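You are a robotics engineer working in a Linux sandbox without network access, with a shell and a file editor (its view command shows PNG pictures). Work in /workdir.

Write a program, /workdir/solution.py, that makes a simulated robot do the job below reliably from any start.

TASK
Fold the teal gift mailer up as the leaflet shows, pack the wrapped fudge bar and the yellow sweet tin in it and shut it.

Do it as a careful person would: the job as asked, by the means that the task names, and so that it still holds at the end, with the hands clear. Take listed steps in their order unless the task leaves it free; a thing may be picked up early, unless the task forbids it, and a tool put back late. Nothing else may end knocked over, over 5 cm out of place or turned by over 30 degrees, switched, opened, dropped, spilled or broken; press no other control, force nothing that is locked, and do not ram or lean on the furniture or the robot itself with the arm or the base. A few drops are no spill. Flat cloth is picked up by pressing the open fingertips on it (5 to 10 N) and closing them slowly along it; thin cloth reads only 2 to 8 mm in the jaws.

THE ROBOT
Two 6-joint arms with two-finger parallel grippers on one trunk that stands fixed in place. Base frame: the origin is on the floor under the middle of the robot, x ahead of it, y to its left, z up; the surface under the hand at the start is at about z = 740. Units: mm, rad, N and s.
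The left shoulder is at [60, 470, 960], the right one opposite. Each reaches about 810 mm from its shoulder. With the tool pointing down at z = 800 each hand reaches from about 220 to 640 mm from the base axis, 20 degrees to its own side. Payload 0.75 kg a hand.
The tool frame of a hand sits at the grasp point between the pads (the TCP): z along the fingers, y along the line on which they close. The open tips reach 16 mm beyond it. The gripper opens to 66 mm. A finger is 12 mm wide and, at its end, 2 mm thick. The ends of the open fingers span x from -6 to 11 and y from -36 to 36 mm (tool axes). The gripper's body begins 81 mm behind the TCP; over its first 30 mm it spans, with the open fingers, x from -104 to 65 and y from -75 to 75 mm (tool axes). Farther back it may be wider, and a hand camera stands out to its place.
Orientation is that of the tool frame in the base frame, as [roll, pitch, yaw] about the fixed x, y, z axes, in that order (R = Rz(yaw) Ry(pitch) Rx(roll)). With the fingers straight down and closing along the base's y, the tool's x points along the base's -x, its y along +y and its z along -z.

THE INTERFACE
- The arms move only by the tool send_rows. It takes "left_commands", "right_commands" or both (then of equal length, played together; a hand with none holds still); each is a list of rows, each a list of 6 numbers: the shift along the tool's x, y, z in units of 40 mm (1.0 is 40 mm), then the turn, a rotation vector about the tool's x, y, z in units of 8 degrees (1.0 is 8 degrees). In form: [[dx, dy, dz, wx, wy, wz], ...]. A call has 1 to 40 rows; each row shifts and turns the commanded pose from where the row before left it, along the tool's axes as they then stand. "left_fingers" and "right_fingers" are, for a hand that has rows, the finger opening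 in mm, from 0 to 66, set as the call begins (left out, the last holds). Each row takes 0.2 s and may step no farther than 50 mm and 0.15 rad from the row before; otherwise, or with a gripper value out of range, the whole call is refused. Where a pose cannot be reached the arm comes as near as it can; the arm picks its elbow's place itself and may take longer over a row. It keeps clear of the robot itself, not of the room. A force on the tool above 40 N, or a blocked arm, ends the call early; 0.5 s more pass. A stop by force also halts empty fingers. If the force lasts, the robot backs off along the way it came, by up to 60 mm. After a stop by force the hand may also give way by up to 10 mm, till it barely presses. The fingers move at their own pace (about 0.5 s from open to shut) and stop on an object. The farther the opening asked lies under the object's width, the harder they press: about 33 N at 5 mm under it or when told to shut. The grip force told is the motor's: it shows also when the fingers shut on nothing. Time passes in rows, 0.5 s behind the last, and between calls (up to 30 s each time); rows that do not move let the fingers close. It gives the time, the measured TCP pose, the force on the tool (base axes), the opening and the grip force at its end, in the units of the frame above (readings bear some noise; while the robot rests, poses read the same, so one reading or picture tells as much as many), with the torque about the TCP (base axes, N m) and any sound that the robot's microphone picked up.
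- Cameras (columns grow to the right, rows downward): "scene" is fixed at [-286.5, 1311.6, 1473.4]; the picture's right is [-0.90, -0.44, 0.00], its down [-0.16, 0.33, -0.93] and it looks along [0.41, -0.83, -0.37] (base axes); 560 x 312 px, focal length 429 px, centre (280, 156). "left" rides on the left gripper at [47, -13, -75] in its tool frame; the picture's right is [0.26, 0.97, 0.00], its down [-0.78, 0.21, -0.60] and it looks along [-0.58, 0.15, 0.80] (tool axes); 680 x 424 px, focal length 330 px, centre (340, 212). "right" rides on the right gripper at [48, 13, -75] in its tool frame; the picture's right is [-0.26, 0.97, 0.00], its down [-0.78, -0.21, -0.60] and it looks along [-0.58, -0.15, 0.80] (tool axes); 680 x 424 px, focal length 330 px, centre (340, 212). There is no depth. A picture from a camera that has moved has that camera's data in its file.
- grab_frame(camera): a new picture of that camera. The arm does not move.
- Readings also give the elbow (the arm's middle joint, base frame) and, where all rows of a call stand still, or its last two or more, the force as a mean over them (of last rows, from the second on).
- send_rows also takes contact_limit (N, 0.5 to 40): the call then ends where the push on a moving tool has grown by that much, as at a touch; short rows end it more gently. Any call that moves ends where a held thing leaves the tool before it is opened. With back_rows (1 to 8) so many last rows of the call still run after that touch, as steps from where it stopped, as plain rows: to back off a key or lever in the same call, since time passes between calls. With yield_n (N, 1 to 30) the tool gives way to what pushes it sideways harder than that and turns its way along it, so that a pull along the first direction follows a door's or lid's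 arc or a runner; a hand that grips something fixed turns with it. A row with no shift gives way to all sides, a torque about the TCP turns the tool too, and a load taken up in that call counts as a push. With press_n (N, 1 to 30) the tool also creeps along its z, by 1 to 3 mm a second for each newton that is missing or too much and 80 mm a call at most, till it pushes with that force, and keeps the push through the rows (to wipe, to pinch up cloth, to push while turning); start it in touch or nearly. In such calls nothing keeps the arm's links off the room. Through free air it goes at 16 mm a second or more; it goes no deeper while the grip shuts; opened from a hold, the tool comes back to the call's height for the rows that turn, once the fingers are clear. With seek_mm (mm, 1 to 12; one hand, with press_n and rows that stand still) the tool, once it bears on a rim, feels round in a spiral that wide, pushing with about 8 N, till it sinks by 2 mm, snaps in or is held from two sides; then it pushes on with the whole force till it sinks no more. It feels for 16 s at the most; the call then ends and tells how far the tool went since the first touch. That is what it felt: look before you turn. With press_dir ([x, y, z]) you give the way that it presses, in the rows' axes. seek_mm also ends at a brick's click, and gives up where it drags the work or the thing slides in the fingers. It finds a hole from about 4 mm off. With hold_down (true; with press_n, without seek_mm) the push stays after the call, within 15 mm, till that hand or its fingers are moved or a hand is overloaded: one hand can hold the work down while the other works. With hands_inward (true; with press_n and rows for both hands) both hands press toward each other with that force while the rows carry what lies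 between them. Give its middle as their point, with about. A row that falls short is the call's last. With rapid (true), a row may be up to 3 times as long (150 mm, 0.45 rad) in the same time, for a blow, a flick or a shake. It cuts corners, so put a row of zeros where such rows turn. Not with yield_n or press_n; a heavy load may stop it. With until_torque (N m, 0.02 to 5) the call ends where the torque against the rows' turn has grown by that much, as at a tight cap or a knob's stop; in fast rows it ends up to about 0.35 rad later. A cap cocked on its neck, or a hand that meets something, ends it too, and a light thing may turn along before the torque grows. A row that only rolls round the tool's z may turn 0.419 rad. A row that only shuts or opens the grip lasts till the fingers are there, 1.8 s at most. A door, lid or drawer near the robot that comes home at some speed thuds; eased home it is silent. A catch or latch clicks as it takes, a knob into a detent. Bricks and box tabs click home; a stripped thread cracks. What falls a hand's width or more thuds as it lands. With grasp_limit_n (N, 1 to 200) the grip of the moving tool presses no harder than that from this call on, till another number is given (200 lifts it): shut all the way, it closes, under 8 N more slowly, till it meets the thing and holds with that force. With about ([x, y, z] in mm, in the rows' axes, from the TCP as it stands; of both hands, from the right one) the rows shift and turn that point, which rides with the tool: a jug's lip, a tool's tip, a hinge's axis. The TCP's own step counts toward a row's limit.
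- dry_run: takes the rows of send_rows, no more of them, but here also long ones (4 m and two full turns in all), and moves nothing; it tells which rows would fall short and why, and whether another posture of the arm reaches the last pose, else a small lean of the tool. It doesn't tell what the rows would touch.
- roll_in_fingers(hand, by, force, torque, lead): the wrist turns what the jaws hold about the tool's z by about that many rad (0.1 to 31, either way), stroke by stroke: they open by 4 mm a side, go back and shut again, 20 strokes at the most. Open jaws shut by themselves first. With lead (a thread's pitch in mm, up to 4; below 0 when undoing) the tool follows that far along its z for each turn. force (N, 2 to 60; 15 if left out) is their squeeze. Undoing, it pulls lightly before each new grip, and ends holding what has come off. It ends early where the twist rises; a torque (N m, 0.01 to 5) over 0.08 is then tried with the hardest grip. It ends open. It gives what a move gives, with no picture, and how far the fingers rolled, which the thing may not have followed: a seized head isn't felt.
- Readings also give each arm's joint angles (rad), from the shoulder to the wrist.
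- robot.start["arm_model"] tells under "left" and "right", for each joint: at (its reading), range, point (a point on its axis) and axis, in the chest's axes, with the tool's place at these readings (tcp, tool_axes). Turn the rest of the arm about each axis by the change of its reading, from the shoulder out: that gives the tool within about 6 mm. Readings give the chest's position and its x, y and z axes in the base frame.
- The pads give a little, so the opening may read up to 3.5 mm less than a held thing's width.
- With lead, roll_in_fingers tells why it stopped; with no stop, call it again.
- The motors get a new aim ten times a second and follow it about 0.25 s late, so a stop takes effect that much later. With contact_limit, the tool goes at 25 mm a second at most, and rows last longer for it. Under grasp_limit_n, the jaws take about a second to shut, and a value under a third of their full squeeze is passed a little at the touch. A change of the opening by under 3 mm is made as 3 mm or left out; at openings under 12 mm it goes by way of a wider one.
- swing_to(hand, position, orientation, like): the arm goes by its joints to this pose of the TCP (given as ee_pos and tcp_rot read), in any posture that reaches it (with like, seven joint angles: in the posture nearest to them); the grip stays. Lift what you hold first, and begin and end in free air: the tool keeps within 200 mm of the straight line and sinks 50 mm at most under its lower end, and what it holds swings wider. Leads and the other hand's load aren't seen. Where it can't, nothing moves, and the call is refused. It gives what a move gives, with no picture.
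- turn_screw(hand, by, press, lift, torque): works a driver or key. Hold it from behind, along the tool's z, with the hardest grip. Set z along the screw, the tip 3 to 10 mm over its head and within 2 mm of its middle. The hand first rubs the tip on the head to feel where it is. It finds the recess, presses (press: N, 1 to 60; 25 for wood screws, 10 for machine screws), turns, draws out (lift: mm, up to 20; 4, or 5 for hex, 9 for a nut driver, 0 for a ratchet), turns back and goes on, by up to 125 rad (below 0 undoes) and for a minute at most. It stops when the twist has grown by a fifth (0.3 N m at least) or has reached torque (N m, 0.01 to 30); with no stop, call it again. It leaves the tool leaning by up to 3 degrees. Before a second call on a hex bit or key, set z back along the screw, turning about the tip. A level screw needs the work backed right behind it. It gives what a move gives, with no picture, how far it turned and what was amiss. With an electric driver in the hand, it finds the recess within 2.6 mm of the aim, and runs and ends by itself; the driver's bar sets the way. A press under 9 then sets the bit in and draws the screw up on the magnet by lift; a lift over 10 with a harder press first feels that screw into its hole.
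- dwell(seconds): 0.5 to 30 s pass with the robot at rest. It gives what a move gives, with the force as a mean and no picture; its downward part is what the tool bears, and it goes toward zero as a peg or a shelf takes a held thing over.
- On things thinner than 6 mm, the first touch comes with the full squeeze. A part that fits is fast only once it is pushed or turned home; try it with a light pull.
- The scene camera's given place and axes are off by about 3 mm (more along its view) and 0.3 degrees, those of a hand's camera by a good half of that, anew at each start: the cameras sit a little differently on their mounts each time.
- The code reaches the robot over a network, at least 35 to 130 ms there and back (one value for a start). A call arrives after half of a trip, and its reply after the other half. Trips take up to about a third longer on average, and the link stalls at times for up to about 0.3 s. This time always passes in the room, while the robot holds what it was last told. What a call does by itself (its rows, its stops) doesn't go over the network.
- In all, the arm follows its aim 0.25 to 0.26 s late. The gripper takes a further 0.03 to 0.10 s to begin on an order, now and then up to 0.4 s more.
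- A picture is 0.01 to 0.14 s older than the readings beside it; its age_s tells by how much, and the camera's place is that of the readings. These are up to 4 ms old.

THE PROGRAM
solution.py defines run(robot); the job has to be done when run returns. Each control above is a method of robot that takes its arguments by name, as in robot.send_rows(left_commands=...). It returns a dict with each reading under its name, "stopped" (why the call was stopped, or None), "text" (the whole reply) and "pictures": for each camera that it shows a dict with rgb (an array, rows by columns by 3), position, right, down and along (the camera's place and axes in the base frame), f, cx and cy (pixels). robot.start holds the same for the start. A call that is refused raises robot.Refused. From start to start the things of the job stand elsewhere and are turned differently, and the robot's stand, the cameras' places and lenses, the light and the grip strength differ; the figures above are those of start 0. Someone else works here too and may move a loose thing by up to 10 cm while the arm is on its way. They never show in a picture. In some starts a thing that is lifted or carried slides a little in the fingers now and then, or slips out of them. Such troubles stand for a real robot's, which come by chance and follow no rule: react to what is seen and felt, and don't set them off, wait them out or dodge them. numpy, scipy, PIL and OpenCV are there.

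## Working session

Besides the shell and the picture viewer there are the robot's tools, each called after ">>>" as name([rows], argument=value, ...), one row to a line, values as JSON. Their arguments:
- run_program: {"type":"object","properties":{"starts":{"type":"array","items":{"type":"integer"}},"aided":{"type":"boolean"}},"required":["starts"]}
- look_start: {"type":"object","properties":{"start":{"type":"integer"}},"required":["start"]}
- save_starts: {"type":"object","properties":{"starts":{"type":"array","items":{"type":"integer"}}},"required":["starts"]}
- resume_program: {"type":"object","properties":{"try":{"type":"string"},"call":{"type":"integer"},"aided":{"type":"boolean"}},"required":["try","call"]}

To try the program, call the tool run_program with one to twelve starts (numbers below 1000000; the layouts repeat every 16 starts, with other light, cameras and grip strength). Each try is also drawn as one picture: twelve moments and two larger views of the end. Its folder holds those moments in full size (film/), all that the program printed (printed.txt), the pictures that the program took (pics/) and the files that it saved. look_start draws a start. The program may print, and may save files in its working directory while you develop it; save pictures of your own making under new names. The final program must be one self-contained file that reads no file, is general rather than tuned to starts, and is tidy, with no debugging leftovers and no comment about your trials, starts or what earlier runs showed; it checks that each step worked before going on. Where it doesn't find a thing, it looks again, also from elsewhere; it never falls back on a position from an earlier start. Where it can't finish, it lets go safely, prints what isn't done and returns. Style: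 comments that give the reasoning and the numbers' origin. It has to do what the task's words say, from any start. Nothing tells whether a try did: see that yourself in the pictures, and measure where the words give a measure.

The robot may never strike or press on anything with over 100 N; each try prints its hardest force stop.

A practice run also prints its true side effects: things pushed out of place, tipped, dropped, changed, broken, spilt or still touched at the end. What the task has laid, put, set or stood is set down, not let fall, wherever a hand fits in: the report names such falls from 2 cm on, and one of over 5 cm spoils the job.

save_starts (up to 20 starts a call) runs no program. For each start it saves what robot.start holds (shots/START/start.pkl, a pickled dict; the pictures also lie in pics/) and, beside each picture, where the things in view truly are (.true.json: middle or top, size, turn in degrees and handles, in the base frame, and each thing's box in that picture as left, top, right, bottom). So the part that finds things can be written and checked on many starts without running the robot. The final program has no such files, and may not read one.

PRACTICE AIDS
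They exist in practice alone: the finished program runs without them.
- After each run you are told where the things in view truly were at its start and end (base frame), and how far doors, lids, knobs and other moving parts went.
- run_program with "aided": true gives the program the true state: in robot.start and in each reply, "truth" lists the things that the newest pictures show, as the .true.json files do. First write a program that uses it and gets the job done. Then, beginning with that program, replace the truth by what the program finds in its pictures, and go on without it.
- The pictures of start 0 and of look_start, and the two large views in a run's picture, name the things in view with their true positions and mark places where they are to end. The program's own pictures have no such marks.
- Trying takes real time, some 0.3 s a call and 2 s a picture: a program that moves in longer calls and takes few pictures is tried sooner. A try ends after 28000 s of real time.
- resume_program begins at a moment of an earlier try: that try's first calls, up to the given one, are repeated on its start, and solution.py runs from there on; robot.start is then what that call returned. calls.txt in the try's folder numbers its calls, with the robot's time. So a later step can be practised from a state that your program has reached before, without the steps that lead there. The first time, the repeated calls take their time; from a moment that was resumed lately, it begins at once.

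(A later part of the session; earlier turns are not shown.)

```bash
cd /workdir && cat src/m_job.py src/dev.py
```

```text
# ---------------------------------------------------------------- the job

def until(rig, what, actions, hand, expected, good, tries=4):
    """Do a step's actions and look at the outcome with a hand's camera, till the panels' angles are good."""
    if skipped(rig, what): return
    for _ in range(tries):
        note('==', what)
        ended = attempt(rig, lambda: [action() for action in actions])
        if good(inspect(rig, hand, expected, likely=bool(ended))):
            mark(rig, what)
            return
    raise Failed(what + " did not work")


def both(name, angle):
    return {(name, side): angle for side in (1, -1)}


def stands_at(box, goal, shift, turn):
    return box.pose.gap(goal)[0] < shift and np.degrees(box.pose.gap(goal)[1]) < turn


def to_site(rig, site, shift=10, turn=5):
    """Slide the blank to a site where both hands reach it, unless it is within so many mm and degrees of it."""
    left, right = rig.hands
    for _ in range(10):
        yaw, flat_yet = rig.box.pose.yaw(), rig.box.angles["back"] < 15
        if stands_at(rig.box, site, shift, turn if flat_yet else 180):
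            return
        if rig.box.pose.gap(site)[0] > 45 or not flat_yet:
            attempt(rig, lambda: slide(rig, flat(*site.p[:2], yaw), {right: (30 if flat_yet else -10, 0)}, 15))
        elif yaw < 0:                         # in two goes, so that each hand stays on its own side
            attempt(rig, lambda: slide(rig, flat(412, -55, 30), {left: (0, 150), right: (0, -150)}))
        else:
            attempt(rig, lambda: slide(rig, site, {left: (90, 110), right: (-90, -110)}))
        inspect(rig, right)
    raise Failed("the blank could not be brought to its place")


def hold_at(rig, hand, goal):
    """Hold the mailer by its front wall and carry it to a goal, unless it is held there already."""
    other = rig.other(hand)
    for _ in range(5):
        for holder in rig.hands:
            if holder.holds and not (holder is hand and grips_front(hand, rig.box)):
                drop_front(rig, holder)
        if hand.holds and stands_at(rig.box, goal, 25, 8):
            return
        if not hand.holds:
            inspect(rig, hand)
            attempt(rig, lambda: take_front(rig, hand, rig.box))
        if hand.holds:
            travel(rig, {other: parked(other)})
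            attempt(rig, lambda: carry_box(rig, hand, rig.box, goal))
            inspect(rig, other)
    raise Failed("the mailer could not be held by its front wall")


def raise_walls(rig):
    """Leaflet step 2. A flat panel is first bent up a little, so that a finger gets under it."""
    left, right = rig.hands
    site = flat(412, -46, 76)
    if not skipped(rig, "bending the tuck flap"):
        inspect(rig, right)
        to_site(rig, site)

    def at_site():
        to_site(rig, site, 32, 10)

    until(rig, "bending the tuck flap", [at_site, lambda: curl(rig, left, rig.box, "tuck", 54.3, 0)],
          left, {"tuck": 15}, lambda a: a["tuck"] > 9)
    until(rig, "raising the back wall", [at_site, lambda: raise_back(rig, rig.box)],
          right, {"back": 52, "lid": 1}, lambda a: a["back"] > 35)
    until(rig, "bending the front wall", [lambda: to_site(rig, flat(404, -60, 76), 27), lambda: curl(rig, right, rig.box, "front", 52, 0, 27)],
          right, {"front": 12}, lambda a: a["front"] > 7)
    until(rig, "creasing the back wall", [at_site, lambda: crease_back(rig, rig.box)],
          right, {"back": 86, "lid": 1, **both("back ear", -14)}, lambda a: a["back"] > 83.5)
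    until(rig, "raising the front wall", [lambda: to_site(rig, site, 60), lambda: raise_front(rig, rig.box)],
          right, {"front": 84, **both("front ear", -13)}, lambda a: a["front"] > 75)


def fold_ears(rig):
    """Leaflet step 3."""
    for hand, place in (rig.left, flat(405, -20, 0)), (rig.right, flat(411, 92, 0)):
        for wall in ("front", "back"):
            ear = (wall + " ear", hand.side)
            until(rig, "folding the %s %s" % (hand.name, ear[0]),
                  [lambda: hold_at(rig, rig.other(hand), place), lambda: fold_ear(rig, hand, rig.box, wall)],
                  hand, {ear: 80}, lambda a: a[ear] > 72)
    until(rig, "standing the back wall", [lambda: stand_back(rig, rig.right, rig.box)], rig.right, {"back": 85, "lid": 1}, lambda a: a["back"] > 77)


def fold_side(rig, hand, raising, rolling):
    """Leaflet steps 4 and 5 for one side, with the mailer at the places where the hand reaches best."""
    holder = rig.other(hand)
    outer, top, inner, *ears = ((name, hand.side) for name in ("outer", "top", "inner", "front ear", "back ear"))
    until(rig, "raising the %s wall" % hand.name, [lambda: hold_at(rig, holder, raising), lambda: raise_side(rig, hand, rig.box)],
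          hand, {outer: 45, top: 14, inner: 2}, lambda a: a[outer] > 35)
    locked = {outer: 90, top: 87, inner: 93, "front": 89, "back": 89}
    until(rig, "locking the %s wall" % hand.name,
          [lambda: hold_at(rig, holder, rolling), lambda: roll_side(rig, hand, rig.box), lambda: lock_side(rig, hand, rig.box),
           lambda: press_top(rig, hand, rig.box.folded(locked))],
          hand, locked, lambda a: a[outer] > 83 and a[top] + a[inner] > 160)
    rig.box = rig.box.folded({**locked, **dict.fromkeys(ears, 89)})       # the ears are out of sight now


def pack_things(rig):
    """The lid is bent back out of the hand's way; the tin goes to the back, the bar in front of it."""
    left, right = rig.hands
    until(rig, "opening the lid", [lambda: hold_at(rig, right, flat(368, 95, -6)), lambda: open_lid(rig, left, rig.box)],
          left, {"lid": -27}, lambda a: a["lid"] < -20)
    drop_front(rig, right)
    inspect(rig, left)
    for name, how in ("tin", (4, -24, 20, 1)), ("fudge", (-4, 11, -9, 4, 11)):
        for _ in range(6):
            attempt(rig, lambda: pack(rig, name, *how))
            inspect(rig, left)
            if on_floor(rig.box, find_thing(rig, name)):
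                break
        else:
            raise Failed("the %s could not be packed" % name)


def shut_lid(rig):
    """Leaflet steps 6 and 7."""
    left, right = rig.hands

    def lid_in_right_hand():
        if not (right.holds and grips_card(right)):
            drop_lid(rig, [hand for hand in rig.hands if hand.holds], rig.box)
            inspect(rig, right)
            take_lid(rig, right, rig.box)
            inspect(rig, left, {"lid": 2})

    def wings():
        fold_wing(rig, left, rig.box)
        drop_lid(rig, [right], rig.box)
        inspect(rig, right, {("wing", 1): 172})
        fold_wing(rig, right, rig.box)
        drop_lid(rig, [left, right], rig.box)

    until(rig, "folding the tuck flap", [lid_in_right_hand, lambda: fold_tuck(rig, left, rig.box)], left, {"tuck": 75}, lambda a: a["tuck"] > 60)
    until(rig, "folding the wings", [lid_in_right_hand, wings], left, {("wing", 1): 103, ("wing", -1): 91, "lid": -5},
          lambda a: min(a["wing", 1], a["wing", -1]) > 80)
    until(rig, "shutting the lid", [lambda: rig.box.angles["lid"] > 70 or shut(rig, left, rig.box), lambda: press_lid(rig, left, rig.box.folded({"lid": 90, "tuck": 90}))],
          left, {"lid": 91, "tuck": 88}, lambda a: a["lid"] > 86)


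def job(rig, first=0, last=99):
    left, right = rig.hands
    stages = [lambda: clear_table(rig), lambda: raise_walls(rig), lambda: fold_ears(rig),
              lambda: fold_side(rig, right, flat(411, 92, 0), flat(390, 0, 0)),
              lambda: fold_side(rig, left, flat(400, -20, 0), flat(400, -20, 0)),
              lambda: pack_things(rig), lambda: shut_lid(rig)]
    if not first:
        rig.box = Mailer(survey(rig))
        gauge(rig, rig.box.pose)
    for i in range(first, min(last + 1, len(stages))):
        mark(rig, str(i), first=i)
        stages[i]()
    travel(rig, {hand: parked(hand) for hand in rig.hands if not hand.holds})


# ======== development harness
import pickle, copy, os
MOCK = False
CHEAT = False
LOG = []
def note(*a): LOG.append(' '.join(str(x) for x in a))
np.set_printoptions(suppress=True, linewidth=200, precision=1)
SHORT = {'front wall':'FW','back wall':'BW','lid':'LID','tuck flap':'TF','outer wall':'O','wall top':'T','inner wall':'I','front ear':'FE','back ear':'BE','lid wing':'W'}
ORDER = 'FW BW LID TF lO lT lI lFE lBE lW rO rT rI rFE rBE rW'.split()
class Spy:
    """counts calls, keeps the state after each for resuming, logs the truth"""
    def __init__(s, robot, n=0):
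        s.robot, s.start, s.Refused, s.n, s.states, s.rig, s.truth, s.log, s.pics = robot, robot.start, robot.Refused, n, {}, None, robot.start.get('truth'), [], []
    def __getattr__(s, name):
        f = getattr(s.robot, name)
        def call(**k):
            r = f(**k); s.n += 1
            if r.get('truth'): s.truth = r['truth']
            if r.get('stopped'): note('   STOP', s.n, r['stopped'][:150])
            for line in r['text'].splitlines():
                if any(w in line for w in ('sound', 'heard', 'short', 'click', 'thud', 'micro')): note('   ', s.n, line[:200])
            s.log.append((s.n, name, dict({a: b for a, b in r.items() if a not in ('pictures', 'text')}, cmd={h.name: (h.command.p, h.command.R, h.aim.copy(), h.way.copy(), h.sag.copy()) for h in s.rig.hands})))
            return r
        return call
def angles(truth):
    out = {}
    for t in truth or []:
        if 'now' in t:
            n = t['name'].replace('teal gift mailer ', ''); p = ''
            if n.startswith(('left', 'right')): p, n = n[0], n.split(' ', 1)[1]
            out[p + SHORT[n]] = t['now']
    return out
def true_box(truth):
    m = [t for t in truth or [] if t['name'] == 'teal gift mailer']
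    return m[0] if m else None
def say(rig, tag='', box=None, hands=()):
    s = rig.robot; a = angles(s.truth); m = true_box(s.truth)
    line = '%d %s' % (s.n, tag)
    for h in hands: line += ' %s%s e%s' % (h.name[0], (box.inv() @ h.tip().p).round().astype(int), (box.R.T @ h.error()).round().astype(int))
    seen = s.__dict__.setdefault('seen', {}); new = [k for k in ORDER if k in a and abs(a[k] - seen.get(k, 0)) > 1]; seen.update({k: a[k] for k in new})
    line += ' | ' + ' '.join('%s %.0f' % (k, a[k]) for k in new)
    if m: line += ' | %d,%d,%d' % (m['centre'][0], m['centre'][1], m['yaw'] + 90) + (' tilt %s' % m['tilt'] if m['tilt'] else '')
    note(line)
KEYS = {'FW':'front','BW':'back','LID':'lid','TF':'tuck'}
for _p,_s in (('l',1),('r',-1)):
    for _k,_n in (('O','outer'),('T','top'),('I','inner'),('FE','front ear'),('BE','back ear'),('W','wing')): KEYS[_p+_k]=(_n,_s)
ALONG = {'front ear':-84,'back ear':84,'wing':166}
def short(n):
    n = n.replace('teal gift mailer ', ''); p = ''
    if n.startswith(('left', 'right')): p, n = n[0], n.split(' ', 1)[1]
    return p + SHORT[n]
def true_mailer(truth, last):
    """the true mailer in the true base frame"""
    m = last.folded({KEYS[k]: v for k, v in angles(truth).items()}); m.pose = flat(0,0,0); A=[];B=[]
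    known = {KEYS[k] for k in angles(truth)} | {'floor'}
    for t in truth:
        if t['name']=='teal gift mailer': A.append((0,0)); B.append(t['centre'][:2]); yaw=t['yaw']+90
        elif 'pivot' in t:
            n=KEYS[short(t['name'])]; p=PANELS[n][0]; ok=True
            while p: ok&=p in known; p=PANELS[p][0]
            if ok: A.append(m.on(n,0,ALONG.get(n[0],0),-CARD/2)[:2]); B.append(t['pivot'][:2])
    if len(A)<3: return None
    A,B=np.array(A,float),np.array(B,float); a,b=A-A.mean(0),B-B.mean(0)
    yaw=np.degrees(np.arctan2((a[:,0]*b[:,1]-a[:,1]*b[:,0]).sum(),(a*b).sum()))
    m.pose=flat(*(B.mean(0)-rz(yaw)[:2,:2]@A.mean(0)),yaw); return m
def gauge(rig, pose):
    m = not MOCK and rig.robot.truth and true_mailer(rig.robot.truth, Mailer(pose))
    rig.right.gauge = pose @ m.pose.inv() if m else Pose((0,0,0), np.eye(3))
    note('gauge', rig.right.gauge.p.round(1), round(rig.right.gauge.yaw(), 1))
def cheat(rig, box):
    rig.box = box
    if MOCK: return box
    m = true_mailer(rig.robot.truth, box)
    if m is None: note('no truth'); return box
    m.pose = rig.right.gauge @ m.pose; rig.box = m; return m
def true_thing(rig, word):
    if MOCK: return flat(*({'fudge':(255,295,-90),'tin':(335,310,-90)} if STATE else {'fudge':(305,221,-18),'tin':(497,180,-5)})[word])
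    for log in rig.robot.log[::-1]+[(0,0,rig.robot.start)]:
        for t in log[2].get('truth') or []:
            if word in t['name']: return rig.right.gauge @ flat(*t['centre'][:2], t['yaw'])
DONE = dict(first=0, done=[])
def skipped(rig, what): return what in DONE['done']
def mark(rig, name, **extra):
    s = rig.robot; DONE['first'] = extra.get('first', DONE['first']); DONE['done'] = DONE['done'] + [name]; extra = dict(DONE)
    s.states[name] = copy.deepcopy(dict(n=s.n, hands=[{k: (dict(v.__dict__) if isinstance(v, (Pose, Chain)) else v) for k, v in h.__dict__.items()} for h in rig.hands], extra=dict(extra, box=rig.box, things=rig.things)))
    note('mark', name, s.n)
def plain(x):
    if isinstance(x, Pose): return {'__pose__': (x.p, x.R)}
    if isinstance(x, Hand): return x.name
    if isinstance(x, Mailer): return {'__mailer__': (plain(x.pose), x.angles)}
    if isinstance(x, dict): return {k: plain(v) for k, v in x.items()}
    if isinstance(x, (list, tuple)): return type(x)(plain(v) for v in x)
    return x
def unplain(x):
    if isinstance(x, dict) and '__mailer__' in x: return Mailer(unplain(x['__mailer__'][0]), x['__mailer__'][1])
    if isinstance(x, dict): return Pose(*x['__pose__']) if '__pose__' in x else {k: unplain(v) for k, v in x.items()}
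    if isinstance(x, (list, tuple)): return type(x)(unplain(v) for v in x)
    return x
def restore(robot, st):
    rig = Rig.__new__(Rig); rig.robot = Spy(robot, st['n']); hs = []
    for d in st['hands']:
        h = Hand.__new__(Hand)
        for k, v in d.items():
            if k == 'chain': c = Chain.__new__(Chain); c.__dict__.update(v); v = c
            elif isinstance(v, dict) and set(v) == {'p', 'R'}: v = Pose(v['p'], v['R'])
            setattr(h, k, v)
        hs.append(h)
    rig.left, rig.right = rig.hands = tuple(hs); rig.clicks = 0; extra = dict(st['extra']); rig.box = extra.pop('box', None); rig.things = extra.pop('things', {}); DONE['done'] = extra.pop('done', [])
    return rig, extra
def run(robot):
    import traceback, base64
    if STATE: rig, extra = restore(robot, unplain(pickle.loads(base64.b64decode(STATE))))
    else: rig, extra = Rig(Spy(robot)), {}
    rig.robot.rig = rig
    try: experiment(rig, **extra)
    except Failed as e: note('FAILED', e, [(f.name, f.lineno) for f in traceback.extract_tb(e.__traceback__)][-5:]); print(LOG[-1])
    except Exception: note(traceback.format_exc()[-1500:]); print(LOG[-1][-300:])
    print('tries', sum(l.startswith('==') for l in LOG), 'trouble', sum('TROUBLE' in l for l in LOG))
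    open('log.txt', 'w').write('\n'.join(LOG) + '\n')
    pickle.dump(plain(SIGHTS), open('sights.pkl', 'wb'))
    pickle.dump(plain(rig.robot.states), open('states.pkl', 'wb'))
    pickle.dump((rig.robot.log, rig.robot.pics), open('log.pkl', 'wb'))
def dwell(rig, s):
    if not MOCK: rig.take(rig.robot.dwell(seconds=s))
def things(rig, box):
    if MOCK: return
    for t in rig.robot.truth or []:
        if 'fudge' in t['name'] or 'tin' in t['name']:
            p = box.pose.inv() @ rig.right.gauge @ Pose(t['centre'], rz(t['yaw'])); note('     ', t['name'][-3:], p.p.round(), round(p.yaw()), t.get('tilt'))
SIGHTS = []
def keep(v):
    if not hasattr(v, 'kept'): v.kept = dict(png=cv2.imencode('.png', v.pic['rgb'])[1], lens={k: v.pic[k] for k in ('f','cx','cy')}, camera=(v.camera.p, v.camera.R), hidden=cv2.imencode('.png', v.hidden)[1])
    return v.kept
def seen(rig, views, guesses, spread, x, wrong, sure):
    if MOCK: return guesses[0], 0
    m = rig.robot.truth and true_mailer(rig.robot.truth, mailer_of(x)); t = None
    names = ['x','y','yaw'] + [{v: k for k, v in KEYS.items()}[n] for n in HINGES]
    if m:
        m.pose = rig.right.gauge @ m.pose; t = state_of(m)
    SIGHTS.append(dict(n=rig.robot.n, views=[keep(v) for v in views], guesses=guesses, spread=spread, x=x, truth=t, known=list(angles(rig.robot.truth))))
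    note(rig.robot.n, 'seen', len(views), '%.3f' % wrong, ' '.join('%s %.0f' % (names[k], x[k]) + ('(%+.0f)' % (x[k]-t[k]) if m and (k < 3 or names[k] in SIGHTS[-1]['known']) else '') + ('?' if sure[k] > 5 else '') for k in range(19) if k < 3 or spread[k] > 5 or (m and abs(x[k]-t[k]) > 4)))
    return (t, 0) if CHEAT and m else (x, wrong)
def noted(rig, view, found):
    if MOCK: return
    SIGHTS.append(dict(n=rig.robot.n, views=[keep(view)], found=found, true={w: true_thing(rig, w) for w in THINGS} if rig.robot.truth else None))
    for k, p in found.items():
        t = rig.robot.truth and true_thing(rig, k)
        note(rig.robot.n, 'spot', k, p.p[:2].round(), round(p.yaw()), *([(p.p - t.p)[:2].round(1), round((p.yaw() - t.yaw() + 90) % 180 - 90)] if t else []))
    if not found: note(rig.robot.n, 'spot none')
```

```bash
cd /workdir && cat src/e_model.py src/f_route.py src/g_sight.py
```

```text
# ---------------------------------------------------------------- the mailer as hinged panels

WALL, SIDE, EAR = 53.5, 88.3, 85.0       # creases of front and back wall (x), side walls and ears (y)
HEIGHT = 60.7                            # from the floor's crease to the next one


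def make_panels():
    """name: (parent, a point of the crease, the direction away from it, outline), all on the flat blank."""
    def whole(half):
        return half + [(x, -y) for x, y in half[::-1]]

    panels = {
        "floor": (None, (0, 0), (1, 0), whole([(WALL, SIDE), (-WALL, SIDE)])),
        "front": ("floor", (-WALL, 0), (-1, 0), whole([(-WALL, EAR), (-114.2, EAR), (-114.2, 10), (-107, 7), (-104, 1)])),
        "back": ("floor", (WALL, 0), (1, 0), whole([(114.2, EAR), (WALL, EAR)])),
        "lid": ("back", (114.2, 0), (1, 0), whole([(217.7, 76.7), (114.2, 76.7)])),
        "tuck": ("lid", (217.7, 0), (1, 0), whole([(272, 50), (270.3, 58), (265.6, 65.1), (258.4, 69.8), (250, 71.5), (217.7, 71.5)])),
    }
    ear = [(56.5, EAR), (112, EAR), (111, 109), (97.5, 133), (60, 133), (56.5, 129)]
    sides = {
        "outer": ("floor", SIDE, [(-54.3, SIDE), (54.3, SIDE), (54.3, 149.3), (-54.3, 149.3)]),
        "top": ("outer", 149.3, [(-50.3, 149.3), (50.3, 149.3), (50.3, 156.1), (-50.3, 156.1)]),
        "inner": ("top", 156.1, [(-50.3, 156.1), (50.3, 156.1), (48, 215), (-48, 215)]),
        "front ear": ("front", EAR, [(-x, y) for x, y in ear]),
        "back ear": ("back", EAR, ear),
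        "wing": ("lid", 76.7, [(117.5, 76.7), (211.5, 76.7), (194, 128), (161.5, 128), (150, 120.5), (140, 113),
                               (130, 103), (122, 91), (118, 80)]),
    }
    for side in (1, -1):
        for name, (parent, crease, outline) in sides.items():
            panels[name, side] = (parent if parent in panels else (parent, side), (0, side * crease), (0, side),
                                  [(x, side * y) for x, y in outline])
    return {name: (parent, vec(*point, CARD / 2), vec(*out, 0), np.array([(x, y, CARD / 2) for x, y in outline]))
            for name, (parent, point, out, outline) in panels.items()}


PANELS = make_panels()
HINGES = list(PANELS)[1:]


class Mailer:
    """Where the mailer stands, and how far each panel is folded up from its parent (degrees)."""

    def __init__(self, pose, angles=None):
        self.pose = pose
        self.angles = dict.fromkeys(HINGES, 0.0)
        self.angles.update(angles or {})

    def folded(self, angles):
        return Mailer(self.pose, {**self.angles, **angles})

    def frame(self, name):
        """The pose that takes a panel's points on the flat blank to where they are now."""
        parent = PANELS[name][0]
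        return self.frame(parent) @ self.hinge(name) if parent else self.pose

    def frames(self):
        """The frames of all panels, as arrays of origins and of axes."""
        found = {"floor": self.pose}
        for name in HINGES:
            found[name] = found[PANELS[name][0]] @ self.hinge(name)
        return np.array([f.p for f in found.values()]), np.array([f.R for f in found.values()])

    def hinge(self, name):
        _, crease, out, _ = PANELS[name]
        turn = rot(vec(out[1], -out[0], 0) * np.radians(self.angles[name]))
        return Pose(crease - turn @ crease, turn)

    def on(self, name, radius, along=0.0, off=0.0):
        """A point of a panel: so far from its crease, along the crease's x or y, and off its outer face."""
        _, crease, out, _ = PANELS[name]
        return self.frame(name) @ (crease + out * radius + np.abs(np.cross(out, UP)) * along - UP * (off + CARD / 2))


# ---------------------------------------------------------------- ways through free air

def block(x, y, z, pose=Pose((0, 0, 0), np.eye(3))):
    """An obstacle: its inverse frame and its lower and upper corner."""
    return (pose.inv(), *np.array([x, y, z], float).T)


FAR = 2000
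ROOM = [block((-FAR, FAR), (-FAR, FAR), (0, TABLE + 20)),               # the work top with what lies flat on it
        block((-FAR, 180), (-FAR, FAR), (0, 850)),                      # the robot's platform and its safety margin
        block((745, FAR), (-FAR, FAR), (0, FAR)),                       # the wall
        block((680, FAR), (225, FAR), (0, 885)),                        # the window sill
        block((0, FAR), (-FAR, -305), (-FAR, 340), Pose((400, 0, TABLE), ry(31)))]     # the leaflet's corner
LEVER = vec(450, 500, 400, 150, 220, 100)      # mm that the hand sweeps for a radian of each joint


def balls(hand, q, opening):
    """Centres and radii of balls that cover a hand and its arm, from the task sheet's measures."""
    tool, joints, _ = hand.chain.links(q + hand.zero)
    parts = [(2, sign * (opening / 2 + y), z, r) for sign in (1, -1)
             for y, z, r in ((1, 11, 6), (4, 0, 8), (8, -16, 13), (12, -36, 19), (16, -60, 26))]
    parts += [(-4, y, -96, 29) for y in (-56, -28, 0, 28, 56)]
    parts += [(0, 0, -145, 40), (0, 0, -200, 40), (-81, 0, -110, 36), (-45, 0, -120, 22), (53, -13 * hand.side, -86, 20)]
    parts = np.array(parts, float)
    arm = np.vstack([np.linspace(joints[4], joints[2], 7)[1:], np.linspace(joints[2], joints[1], 5)[1:-1]])
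    return np.vstack([tool @ parts[:, :3], arm]) + hand.shift, np.r_[parts[:, 3], [35] * len(arm)]


def obstacles(box):
    """The room and the mailer's panels, as arrays for clearance()."""
    blocks = list(ROOM)
    for name in PANELS if box else ():
        outline = PANELS[name][3]
        blocks.append((box.frame(name).inv(), outline.min(0), outline.max(0)))
    return [np.array(column) for column in zip(*((b.R, b.p, lo, hi) for b, lo, hi in blocks))]


def apart(own, other):
    """The least distance between two arms' balls."""
    return (np.linalg.norm(own[0][:, None] - other[0], axis=2) - own[1][:, None] - other[1]).min()


def clearance(own, blocks, other):
    """The least distance of an arm's balls from the blocks and from the other arm's balls."""
    centres, radii = own
    R, p, lo, hi = blocks
    local = R @ centres.T + p[..., None]
    outside = np.maximum(lo[..., None] - local, local - hi[..., None])
    distance = np.linalg.norm(np.maximum(outside, 0), axis=1) + np.minimum(outside.max(1), 0)
    return min((distance - radii).min(), apart(own, other) - 10)


def route(rig, hand, tip, opening):
    """Key poses to tip that keep a margin from everything: a random tree search in joint space."""
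    goal, err = hand.solve(tip)
    if err > 3:
        raise Failed("the %s hand cannot reach %s" % (hand.name, np.round(tip.p)))
    other = rig.other(hand)
    blocks, other = obstacles(rig.box), balls(other, other.aim, other.opening)
    ends = np.array([hand.aim, goal])
    margin = 25 if rig.box else 50            # till the mailer is found, the arms are not calibrated either
    room = np.array([clearance(balls(hand, q, opening), blocks, other) for q in ends])

    def length(d):
        return np.linalg.norm(d * LEVER, axis=-1)

    def linked(a, b):
        for u in random.permutation(np.linspace(0, 1, int(length(b - a) / 15) + 2)[1:]):
            q = a + (b - a) * u
            # close to its ends the way may be as tight as they are
            if clearance(balls(hand, q, opening), blocks, other) < min(margin, *(room - 2 + 0.12 * length(ends - q))):
                return False
        return True

    def nearest(tree, q):
        return tree[int(np.argmin(length(np.array([way[-1] for way in tree]) - q)))]

    random = np.random.default_rng(0)
    trees, found = [[[q]] for q in ends], linked(*ends) and list(ends)
    for i in range(0 if found else 3000):
        q = ends[0] + (ends[1] - ends[0]) * random.uniform(-0.1, 1.1) + random.normal(size=6) * vec(.4, .35, .45, .4, .4, .5)
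        q = np.clip(q, *hand.easy)
        way = nearest(trees[i % 2], q)
        q = way[-1] + (q - way[-1]) * min(1, random.uniform(30, 200) / length(q - way[-1]))
        if linked(way[-1], q):
            trees[i % 2].append(way + [q])
            rest = nearest(trees[1 - i % 2], q)
            if linked(q, rest[-1]):
                found = (way + [q] + rest[::-1])[::1 - 2 * (i % 2)]
                break
    if not found:
        raise Failed("no free way for the %s hand" % hand.name)
    poses = []
    while len(found) > 1:
        last = next(k for k in range(len(found) - 1, 0, -1) if k == 1 or linked(found[0], found[k]))
        count = int(np.abs(found[last] - found[0]).max() / 0.08) + 2
        poses += [hand.tip(q) for q in np.linspace(found[0], found[last], count)[1:]]
        found = found[last:]
    return poses[:-1] + [tip]


def travel(rig, poses, fingers=None, rest=1):
    """Through free air to {hand: pose}, one hand after the other."""
    fingers = fingers or {}

    def blocked(hand):
        other = rig.other(hand)
        return apart(balls(hand, hand.solve(poses[hand])[0], 66), balls(other, other.aim, 66)) < 40

    order = sorted(poses, key=blocked)
    first = rig.other(order[0])
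    if blocked(order[0]) and not first.holds:
        rig.move({first: route(rig, first, parked(first), first.opening)}, 170, free=True)
    for hand in order:
        opening = {hand: fingers[hand]} if hand in fingers else {}
        if not opening and max(hand.goal().gap(poses[hand])) < 0.1:
            continue
        way = route(rig, hand, poses[hand], max([hand.opening, *opening.values()]))
        rig.move({hand: way}, 170, opening, free=True, rest=rest)


def back_off(rig, hands):
    """After trouble: take the load off, set down what is carried, open a little and draw back."""
    for hand in hands:
        rig.move({hand: hand.tip()}, 60)
        while hand.grip_force > 1.5 and hand.opening > 30 and hand.error()[2] < 5 and hand.tip().p[2] > TABLE + 8:
            rig.move({hand: hand.goal().moved(-UP * 4)}, 40, rest=1)
        rig.grip({hand: min(hand.opening + 14, 66)}, 2, grasp_limit_n=200)
        hand.holds = None
        for distance in (80, 40):
            if hand.reaches(backed(hand.goal(), distance)) and hand.goal().p[2] < TABLE + 200:
                rig.move({hand: backed(hand.goal(), distance).moved(UP * 10)}, 80)
                break


def attempt(rig, action):
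    """What an action returns, or None if it was cut short; then the hands that hold nothing are drawn back."""
    try:
        return action()
    except Failed as trouble:
        print("Trying again:", trouble)
        note('TROUBLE', trouble)
        back_off(rig, [hand for hand in rig.hands if not hand.holds])


# ---------------------------------------------------------------- seeing the half-folded mailer
# The hinged model is laid over a picture and moved till its outline lies on the teal card's.
# Its state is x, y, yaw and the angle of each hinge.

def panel_rims(step=4.0):
    """Points along all panels' outlines, the outward direction at each, and its panel's number."""
    rows = []
    for k, (_, _, _, outline) in enumerate(PANELS.values()):
        turn = np.sign(np.cross(outline, np.roll(outline, -1, 0))[:, 2].sum())
        for a, b in zip(outline, np.roll(outline, -1, 0)):
            along = unit(b - a)
            rows += [(*a + along * u, *np.cross(along, UP) * turn, k) for u in np.arange(2, np.linalg.norm(b - a) - 1.9, step)]
    rows = np.array(rows)
    return rows[:, :3], rows[:, 3:6], rows[:, 6].astype(int)


def carried_by(name):
    return [name] + carried_by(PANELS[name][0]) if name else []


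RIM, RIM_OUT, RIM_PANEL = panel_rims()
CORNERS = np.vstack([panel[3] for panel in PANELS.values()])
CORNER_PANEL = np.repeat(np.arange(len(PANELS)), [len(panel[3]) for panel in PANELS.values()])
CREASE, CREASE_AXIS = np.array([(crease, np.cross(out, UP)) for _, crease, out, _ in PANELS.values()]).swapaxes(0, 1)
MOVES = np.array([[hinge in carried_by(name) for hinge in HINGES] for name in PANELS])
CAMERA_SPREAD = np.full(6, 1.0)      # what calibration leaves of a camera's error, in the units of nudged()


def state_of(box):
    return np.r_[box.pose.p[:2], box.pose.yaw(), [box.angles[name] for name in HINGES]]


def mailer_of(x):
    return Mailer(flat(*x[:3]), dict(zip(HINGES, x[3:])))


def on_faces(points, panel, frames, eye):
    """Where points of the blank's middle plane lie on the face that their panel turns to the eye."""
    p, R = frames
    side = np.sign(((eye - p) * R[:, :, 2]).sum(1) - CARD / 2)
    return np.einsum("nij,nj->ni", R[panel], points) + (p + R[:, :, 2] * side[:, None] * CARD / 2)[panel]


def at_pixels(image, uv, outside=0):
    return cv2.remap(image, np.atleast_2d(uv.astype("f4")).reshape(len(uv), -1, 2), None, cv2.INTER_LINEAR,
                     borderValue=outside).reshape(uv.shape[:-1] + image.shape[2:])


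class View:
    """What a camera sees, or would see, from one pose; both grippers hide part of it."""

    def __init__(self, pic, camera, fingers, other):
        self.pic, self.camera, self.hidden = pic, camera, fingers.astype("u1")
        centres, radii = other
        for uv, depth, radius in zip(*project(centres, camera, pic), radii):
            if depth > radius:
                cv2.circle(self.hidden, uv.astype(int).tolist(), int(pic["f"] * (radius + 4) / depth), 1, -1)

    def develop(self):
        """Sort the picture into card, clearly not card, and too dark or hidden to tell."""
        self.soft = cv2.GaussianBlur(self.pic["rgb"].astype("f4"), (0, 0), 0.9)
        teal, bright, seen = tealness(self.soft), self.soft.max(-1), self.hidden == 0
        self.card, self.clear = (teal > 0.22) & (bright > 22) & seen, (teal < 0.04) & (bright > 50) & seen
        self.votes = cv2.resize(self.clear.astype("f4") - self.card, None, fx=0.25, fy=0.25, interpolation=cv2.INTER_AREA)
        return self

    def shadow(self, frames, camera, shrink=1):
        """The pixels that the model covers."""
        uv = project(on_faces(CORNERS, CORNER_PANEL, frames, camera.p), camera, self.pic)[0]
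        uv = np.clip(((uv + 0.5) / shrink - 0.5) * 16, -1e5, 1e5).astype("i4")
        mask = np.zeros(np.array(self.hidden.shape) // shrink, "u1")
        for k in range(len(PANELS)):
            cv2.fillPoly(mask, [uv[CORNER_PANEL == k]], 1, shift=4)
        return mask

    def mismatch(self, frames):
        """Pixels of background under the model, less those of card."""
        return 16 * float(self.votes[self.shadow(frames, self.camera, 4) > 0].sum())

    def outline(self, frames, camera):
        """The rim points on the model's outline: pixel, outward direction, and how far each
        moves that way for a unit of each number of the state and of the camera's nudge."""
        p, R = frames
        points = on_faces(RIM, RIM_PANEL, frames, camera.p)
        outward = np.einsum("nij,nj->ni", R[RIM_PANEL], RIM_OUT)
        uv, depth = project(points, camera, self.pic)
        along = project(points + np.cross(outward, R[RIM_PANEL, :, 2]), camera, self.pic)[0] - uv
        across = along[:, ::-1] * (1, -1) / np.maximum(np.linalg.norm(along, axis=1), 1e-6)[:, None]
        across *= np.sign(((project(points + outward, camera, self.pic)[0] - uv) * across).sum(1))[:, None]
        line = uv[:, None] + across[:, None] * vec(-4, -2, 2.5, 5)[:, None]
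        keep = (at_pixels(self.shadow(frames, camera), line) == (1, 1, 0, 0)).all(1)
        keep &= ~at_pixels(self.hidden, line, 1).any(1) & (depth > 50)
        points, uv, depth, across, panel = (a[keep] for a in (points, uv, depth, across, RIM_PANEL))
        middle = (self.pic["cx"], self.pic["cy"])
        pull = np.c_[across * self.pic["f"], -(across * (uv - middle)).sum(1)] @ camera.R.T / depth[:, None]
        moment = np.cross(points, pull)
        axes, creases = np.einsum("nij,nj->ni", R, CREASE_AXIS), np.einsum("nij,nj->ni", R, CREASE) + p
        axes[0], creases[0] = UP, p[0]
        turns = np.radians(moment @ axes.T + pull @ np.cross(creases, axes).T) * np.c_[np.ones(len(panel)), MOVES[panel]]
        return uv, across, np.c_[pull[:, :2], turns], -np.c_[pull, np.cross(points - camera.p, pull) / 300]

    def offsets(self, uv, across, reach):
        """How far outward from each pixel the card truly ends; nan where no end is seen within reach."""
        steps = np.arange(-reach - 3, reach + 3.01, 0.5)
        grid = uv[:, None] + across[:, None] * steps[:, None]
        line = at_pixels(self.soft, grid)
        teal, colour = tealness(line), line[..., 1:].mean(-1) - line[..., 0]
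        fall = colour[:, 4:-8] - colour[:, 8:-4]
        ends = (teal[:, :-12] > 0.2) & (teal[:, 12:] < 0.06) & (at_pixels(self.hidden, grid, 1)[:, 12:] == 0)
        peak = ends & (fall >= np.roll(fall, 1, 1)) & (fall > np.roll(fall, -1, 1)) & (fall > 10)
        peak[:, [0, -1]] = False
        best = np.argmin(np.where(peak, np.abs(steps[6:-6]) - fall / 40, np.inf), 1)
        return np.where(peak.any(1), steps[6:-6][best], np.nan)


def refine(views, x, prior, spread, reaches):
    """Gauss-Newton steps that lay the outline on the edges seen. Returns the state, the cameras and its spread."""
    size, x = len(x), np.r_[x, np.zeros(6 * len(views))]
    prior, spread = np.r_[prior, np.zeros(6 * len(views))], np.r_[spread, np.tile(CAMERA_SPREAD, len(views))]
    for reach in reaches:
        frames, knowledge, pull = mailer_of(x).frames(), np.diag(spread ** -2), (prior - x) / spread ** 2
        for i, view in enumerate(views):
            own = np.r_[:size, size + 6 * i:size + 6 * i + 6]
            uv, across, by_state, by_camera = view.outline(frames, nudged(view.camera, x[own[size:]]))
            off = view.offsets(uv, across, reach) if len(uv) else np.zeros(0)
            jac, off = np.c_[by_state, by_camera][np.isfinite(off)], off[np.isfinite(off)]
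            # errors along one edge go together, so each point counts as 2.5 px; far ones count less
            weight = 1 / 2.5 ** 2 / (1 + (3 * off / reach) ** 2)
            knowledge[np.ix_(own, own)] += jac.T * weight @ jac
            pull[own] += jac.T * weight @ off
        x = x + np.linalg.solve(knowledge, pull)
    cameras = [nudged(view.camera, nudge) for view, nudge in zip(views, x[size:].reshape(-1, 6))]
    return x[:size], cameras, np.linalg.inv(knowledge)[:size, :size]


def unexplained(views, x, cameras):
    """The share of pixels that speak against a state, leaving out a seam of 3 px along its outline."""
    frames, seam, wrong, right = mailer_of(x).frames(), np.ones((7, 7), "u1"), 0, 1
    for view, camera in zip(views, cameras):
        mask = view.shadow(frames, camera)
        labels = ndi.label(view.card)[0]
        joined = np.isin(labels, np.unique(labels[mask > 0])) & view.card       # not the leaflet's drawings
        solid = cv2.morphologyEx(view.clear.astype("u1"), cv2.MORPH_OPEN, seam)    # nor cut edges and slots
        packed = project(flat(*x[:3]) @ np.mgrid[-50:51:100, -75:76:150, 0:23:22].reshape(3, -1).T, camera, view.pic)[0]
        cv2.fillConvexPoly(solid, cv2.convexHull(packed.astype("i4")), 0)           # nor what is packed
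        wrong += (cv2.erode(mask, seam) & solid).sum() + (joined & (cv2.dilate(mask, seam) == 0)).sum()
        right += (view.card & (mask > 0)).sum()
    return wrong / (wrong + right)


def fit_mailer(views, guesses, spread):
    """The state that best explains the views, from guesses at it; the first is the likeliest."""
    def cost(x):
        frames = mailer_of(x).frames()
        return sum(view.mismatch(frames) for view in views) + 20 * (((x - guesses[0]) / spread) ** 2).sum()

    def descend(x):
        for size in (16, 8, 4):
            for k in np.flatnonzero(spread > 4).tolist() * 2:
                x = min((x + np.eye(len(x))[k] * size * u * (0.4 if k == 2 else 1) for u in (0, -1, 1)), key=cost)
        return x

    def polish(x):
        x, cameras, doubt = refine(views, x, x if np.hypot(*(x - guesses[0])[:2]) > 40 else guesses[0], spread, (12, 12, 8, 6, 4, 3, 3))
        return unexplained(views, x, cameras), x, doubt

    best = polish(guesses[0])
    if best[0] > 0.004:
        best = min([best] + [polish(descend(x)) for x in guesses], key=lambda found: found[0] + 0.002 * (found is not best))
    if best[0] > 0.03:                 # someone may have moved it
        shifts = np.mgrid[-120:121:30, -120:121:30, -40:41:20].reshape(3, -1).T
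        seeds = sorted((guesses[0] + np.pad(d, (0, len(HINGES))) for d in shifts),
                       key=lambda x: sum(view.mismatch(mailer_of(x).frames()) for view in views))
        best = min([best] + [polish(descend(x)) for x in seeds[:3]], key=lambda found: found[0])
    return best


def best_view(rig, hand, doubt, wanted, rival, tried):
    """The pose whose picture would leave the least doubt about the wanted numbers of the state.

    Card in front of card shows no outline, so it must also tell the model from a rival state.
    """
    frames, blocks, other, options = rig.box.frames(), obstacles(rig.box), rig.other(hand), []
    corners = on_faces(CORNERS, CORNER_PANEL, frames, rig.box.pose.p)
    target = (corners.min(0) + corners.max(0)) / 2
    other, pic = balls(other, other.aim, other.opening), dict(hand.lens, hand=hand, opening=66)
    fingers = finger_mask(pic)
    for yaw in np.arange(-110, 31, 35) * hand.side:
        for pitch, roll in (-15, 0), (10, -25), (10, 25), (10, 0), (35, 0):
            pose = viewpoint(hand, target, rz(yaw) @ ry(pitch) @ rx(roll) @ DOWN, 310)
            pose.p[0] = max(pose.p[0], 215)
            q = hand.solve(pose)[0]
            if not hand.reaches(pose) or clearance(balls(hand, q, 66), blocks, other) < 25:
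                continue
            camera = hand.camera(q)
            if all(np.linalg.norm(camera.p - view.camera.p) > 60 for view in tried):
                view = View(pic, camera, fingers, other)
                jac = np.hstack(view.outline(frames, camera)[2:]) / 2.5
                knowledge = jac.T @ jac + block_diag(np.linalg.inv(doubt), np.diag(CAMERA_SPREAD ** -2))
                left = np.diag(np.linalg.inv(knowledge))[wanted]
                telling = 16 * ((view.shadow(frames, camera, 4) != view.shadow(rival, camera, 4)) & (view.hidden[::4, ::4] == 0)).sum()
                options.append((np.log(left + 0.5).sum() + np.abs(q - hand.aim).max() / 4 - min(telling, 1500) / 300, pose, telling))
    if options: note('   telling', min(options, key=lambda option: option[0])[2], max(o[2] for o in options))
    return min(options, key=lambda option: option[0])[1] if options else None


def take_view(rig, hand):
    other, pic = rig.other(hand), rig.look(hand)
    return View(pic, hand.camera(pic["q"]), finger_mask(pic), balls(other, other.q, other.opening)).develop()


def inspect(rig, hand, expected=None, likely=True):
    """Look at the mailer after a step that should have brought some panels to the expected angles."""
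    expected, other = expected or {}, rig.other(hand)
    before, after = state_of(rig.box), state_of(rig.box.folded(expected))
    changed = [3 + HINGES.index(name) for name in expected]
    spread = np.r_[15, 15, 8, np.where(np.abs(after[3:]) < 0.5, 0.3, 3)]
    spread[changed] = 15
    guesses = [after, (after + before) / 2, before][::1 if likely else -1] if expected else [after]
    rig.box = mailer_of(guesses[0])
    if not other.holds:
        travel(rig, {other: parked(other)})
    views, doubt = [], np.diag(spread ** 2)
    for count in range(1, 5):
        pose = best_view(rig, hand, doubt, [0, 1, 2] + changed, mailer_of(guesses[-1]).frames(), views)
        if pose is None:
            break
        travel(rig, {hand: pose}, {hand: 66}, rest=3)
        views.append(take_view(rig, hand))
        wrong, x, doubt = fit_mailer(views, guesses, spread)
        sure = np.sqrt(np.diag(doubt))
        x, wrong = seen(rig, views, guesses, spread, x, wrong, sure)
        if wrong < 0.03:
            rig.box = mailer_of(x)
            if sure[:3].max() < 2.5 and (sure[changed] < 5).all() or count > 1:
                return rig.box.angles
        else:
            doubt = np.diag(spread ** 2)
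    raise Failed("the mailer could not be made out")
```

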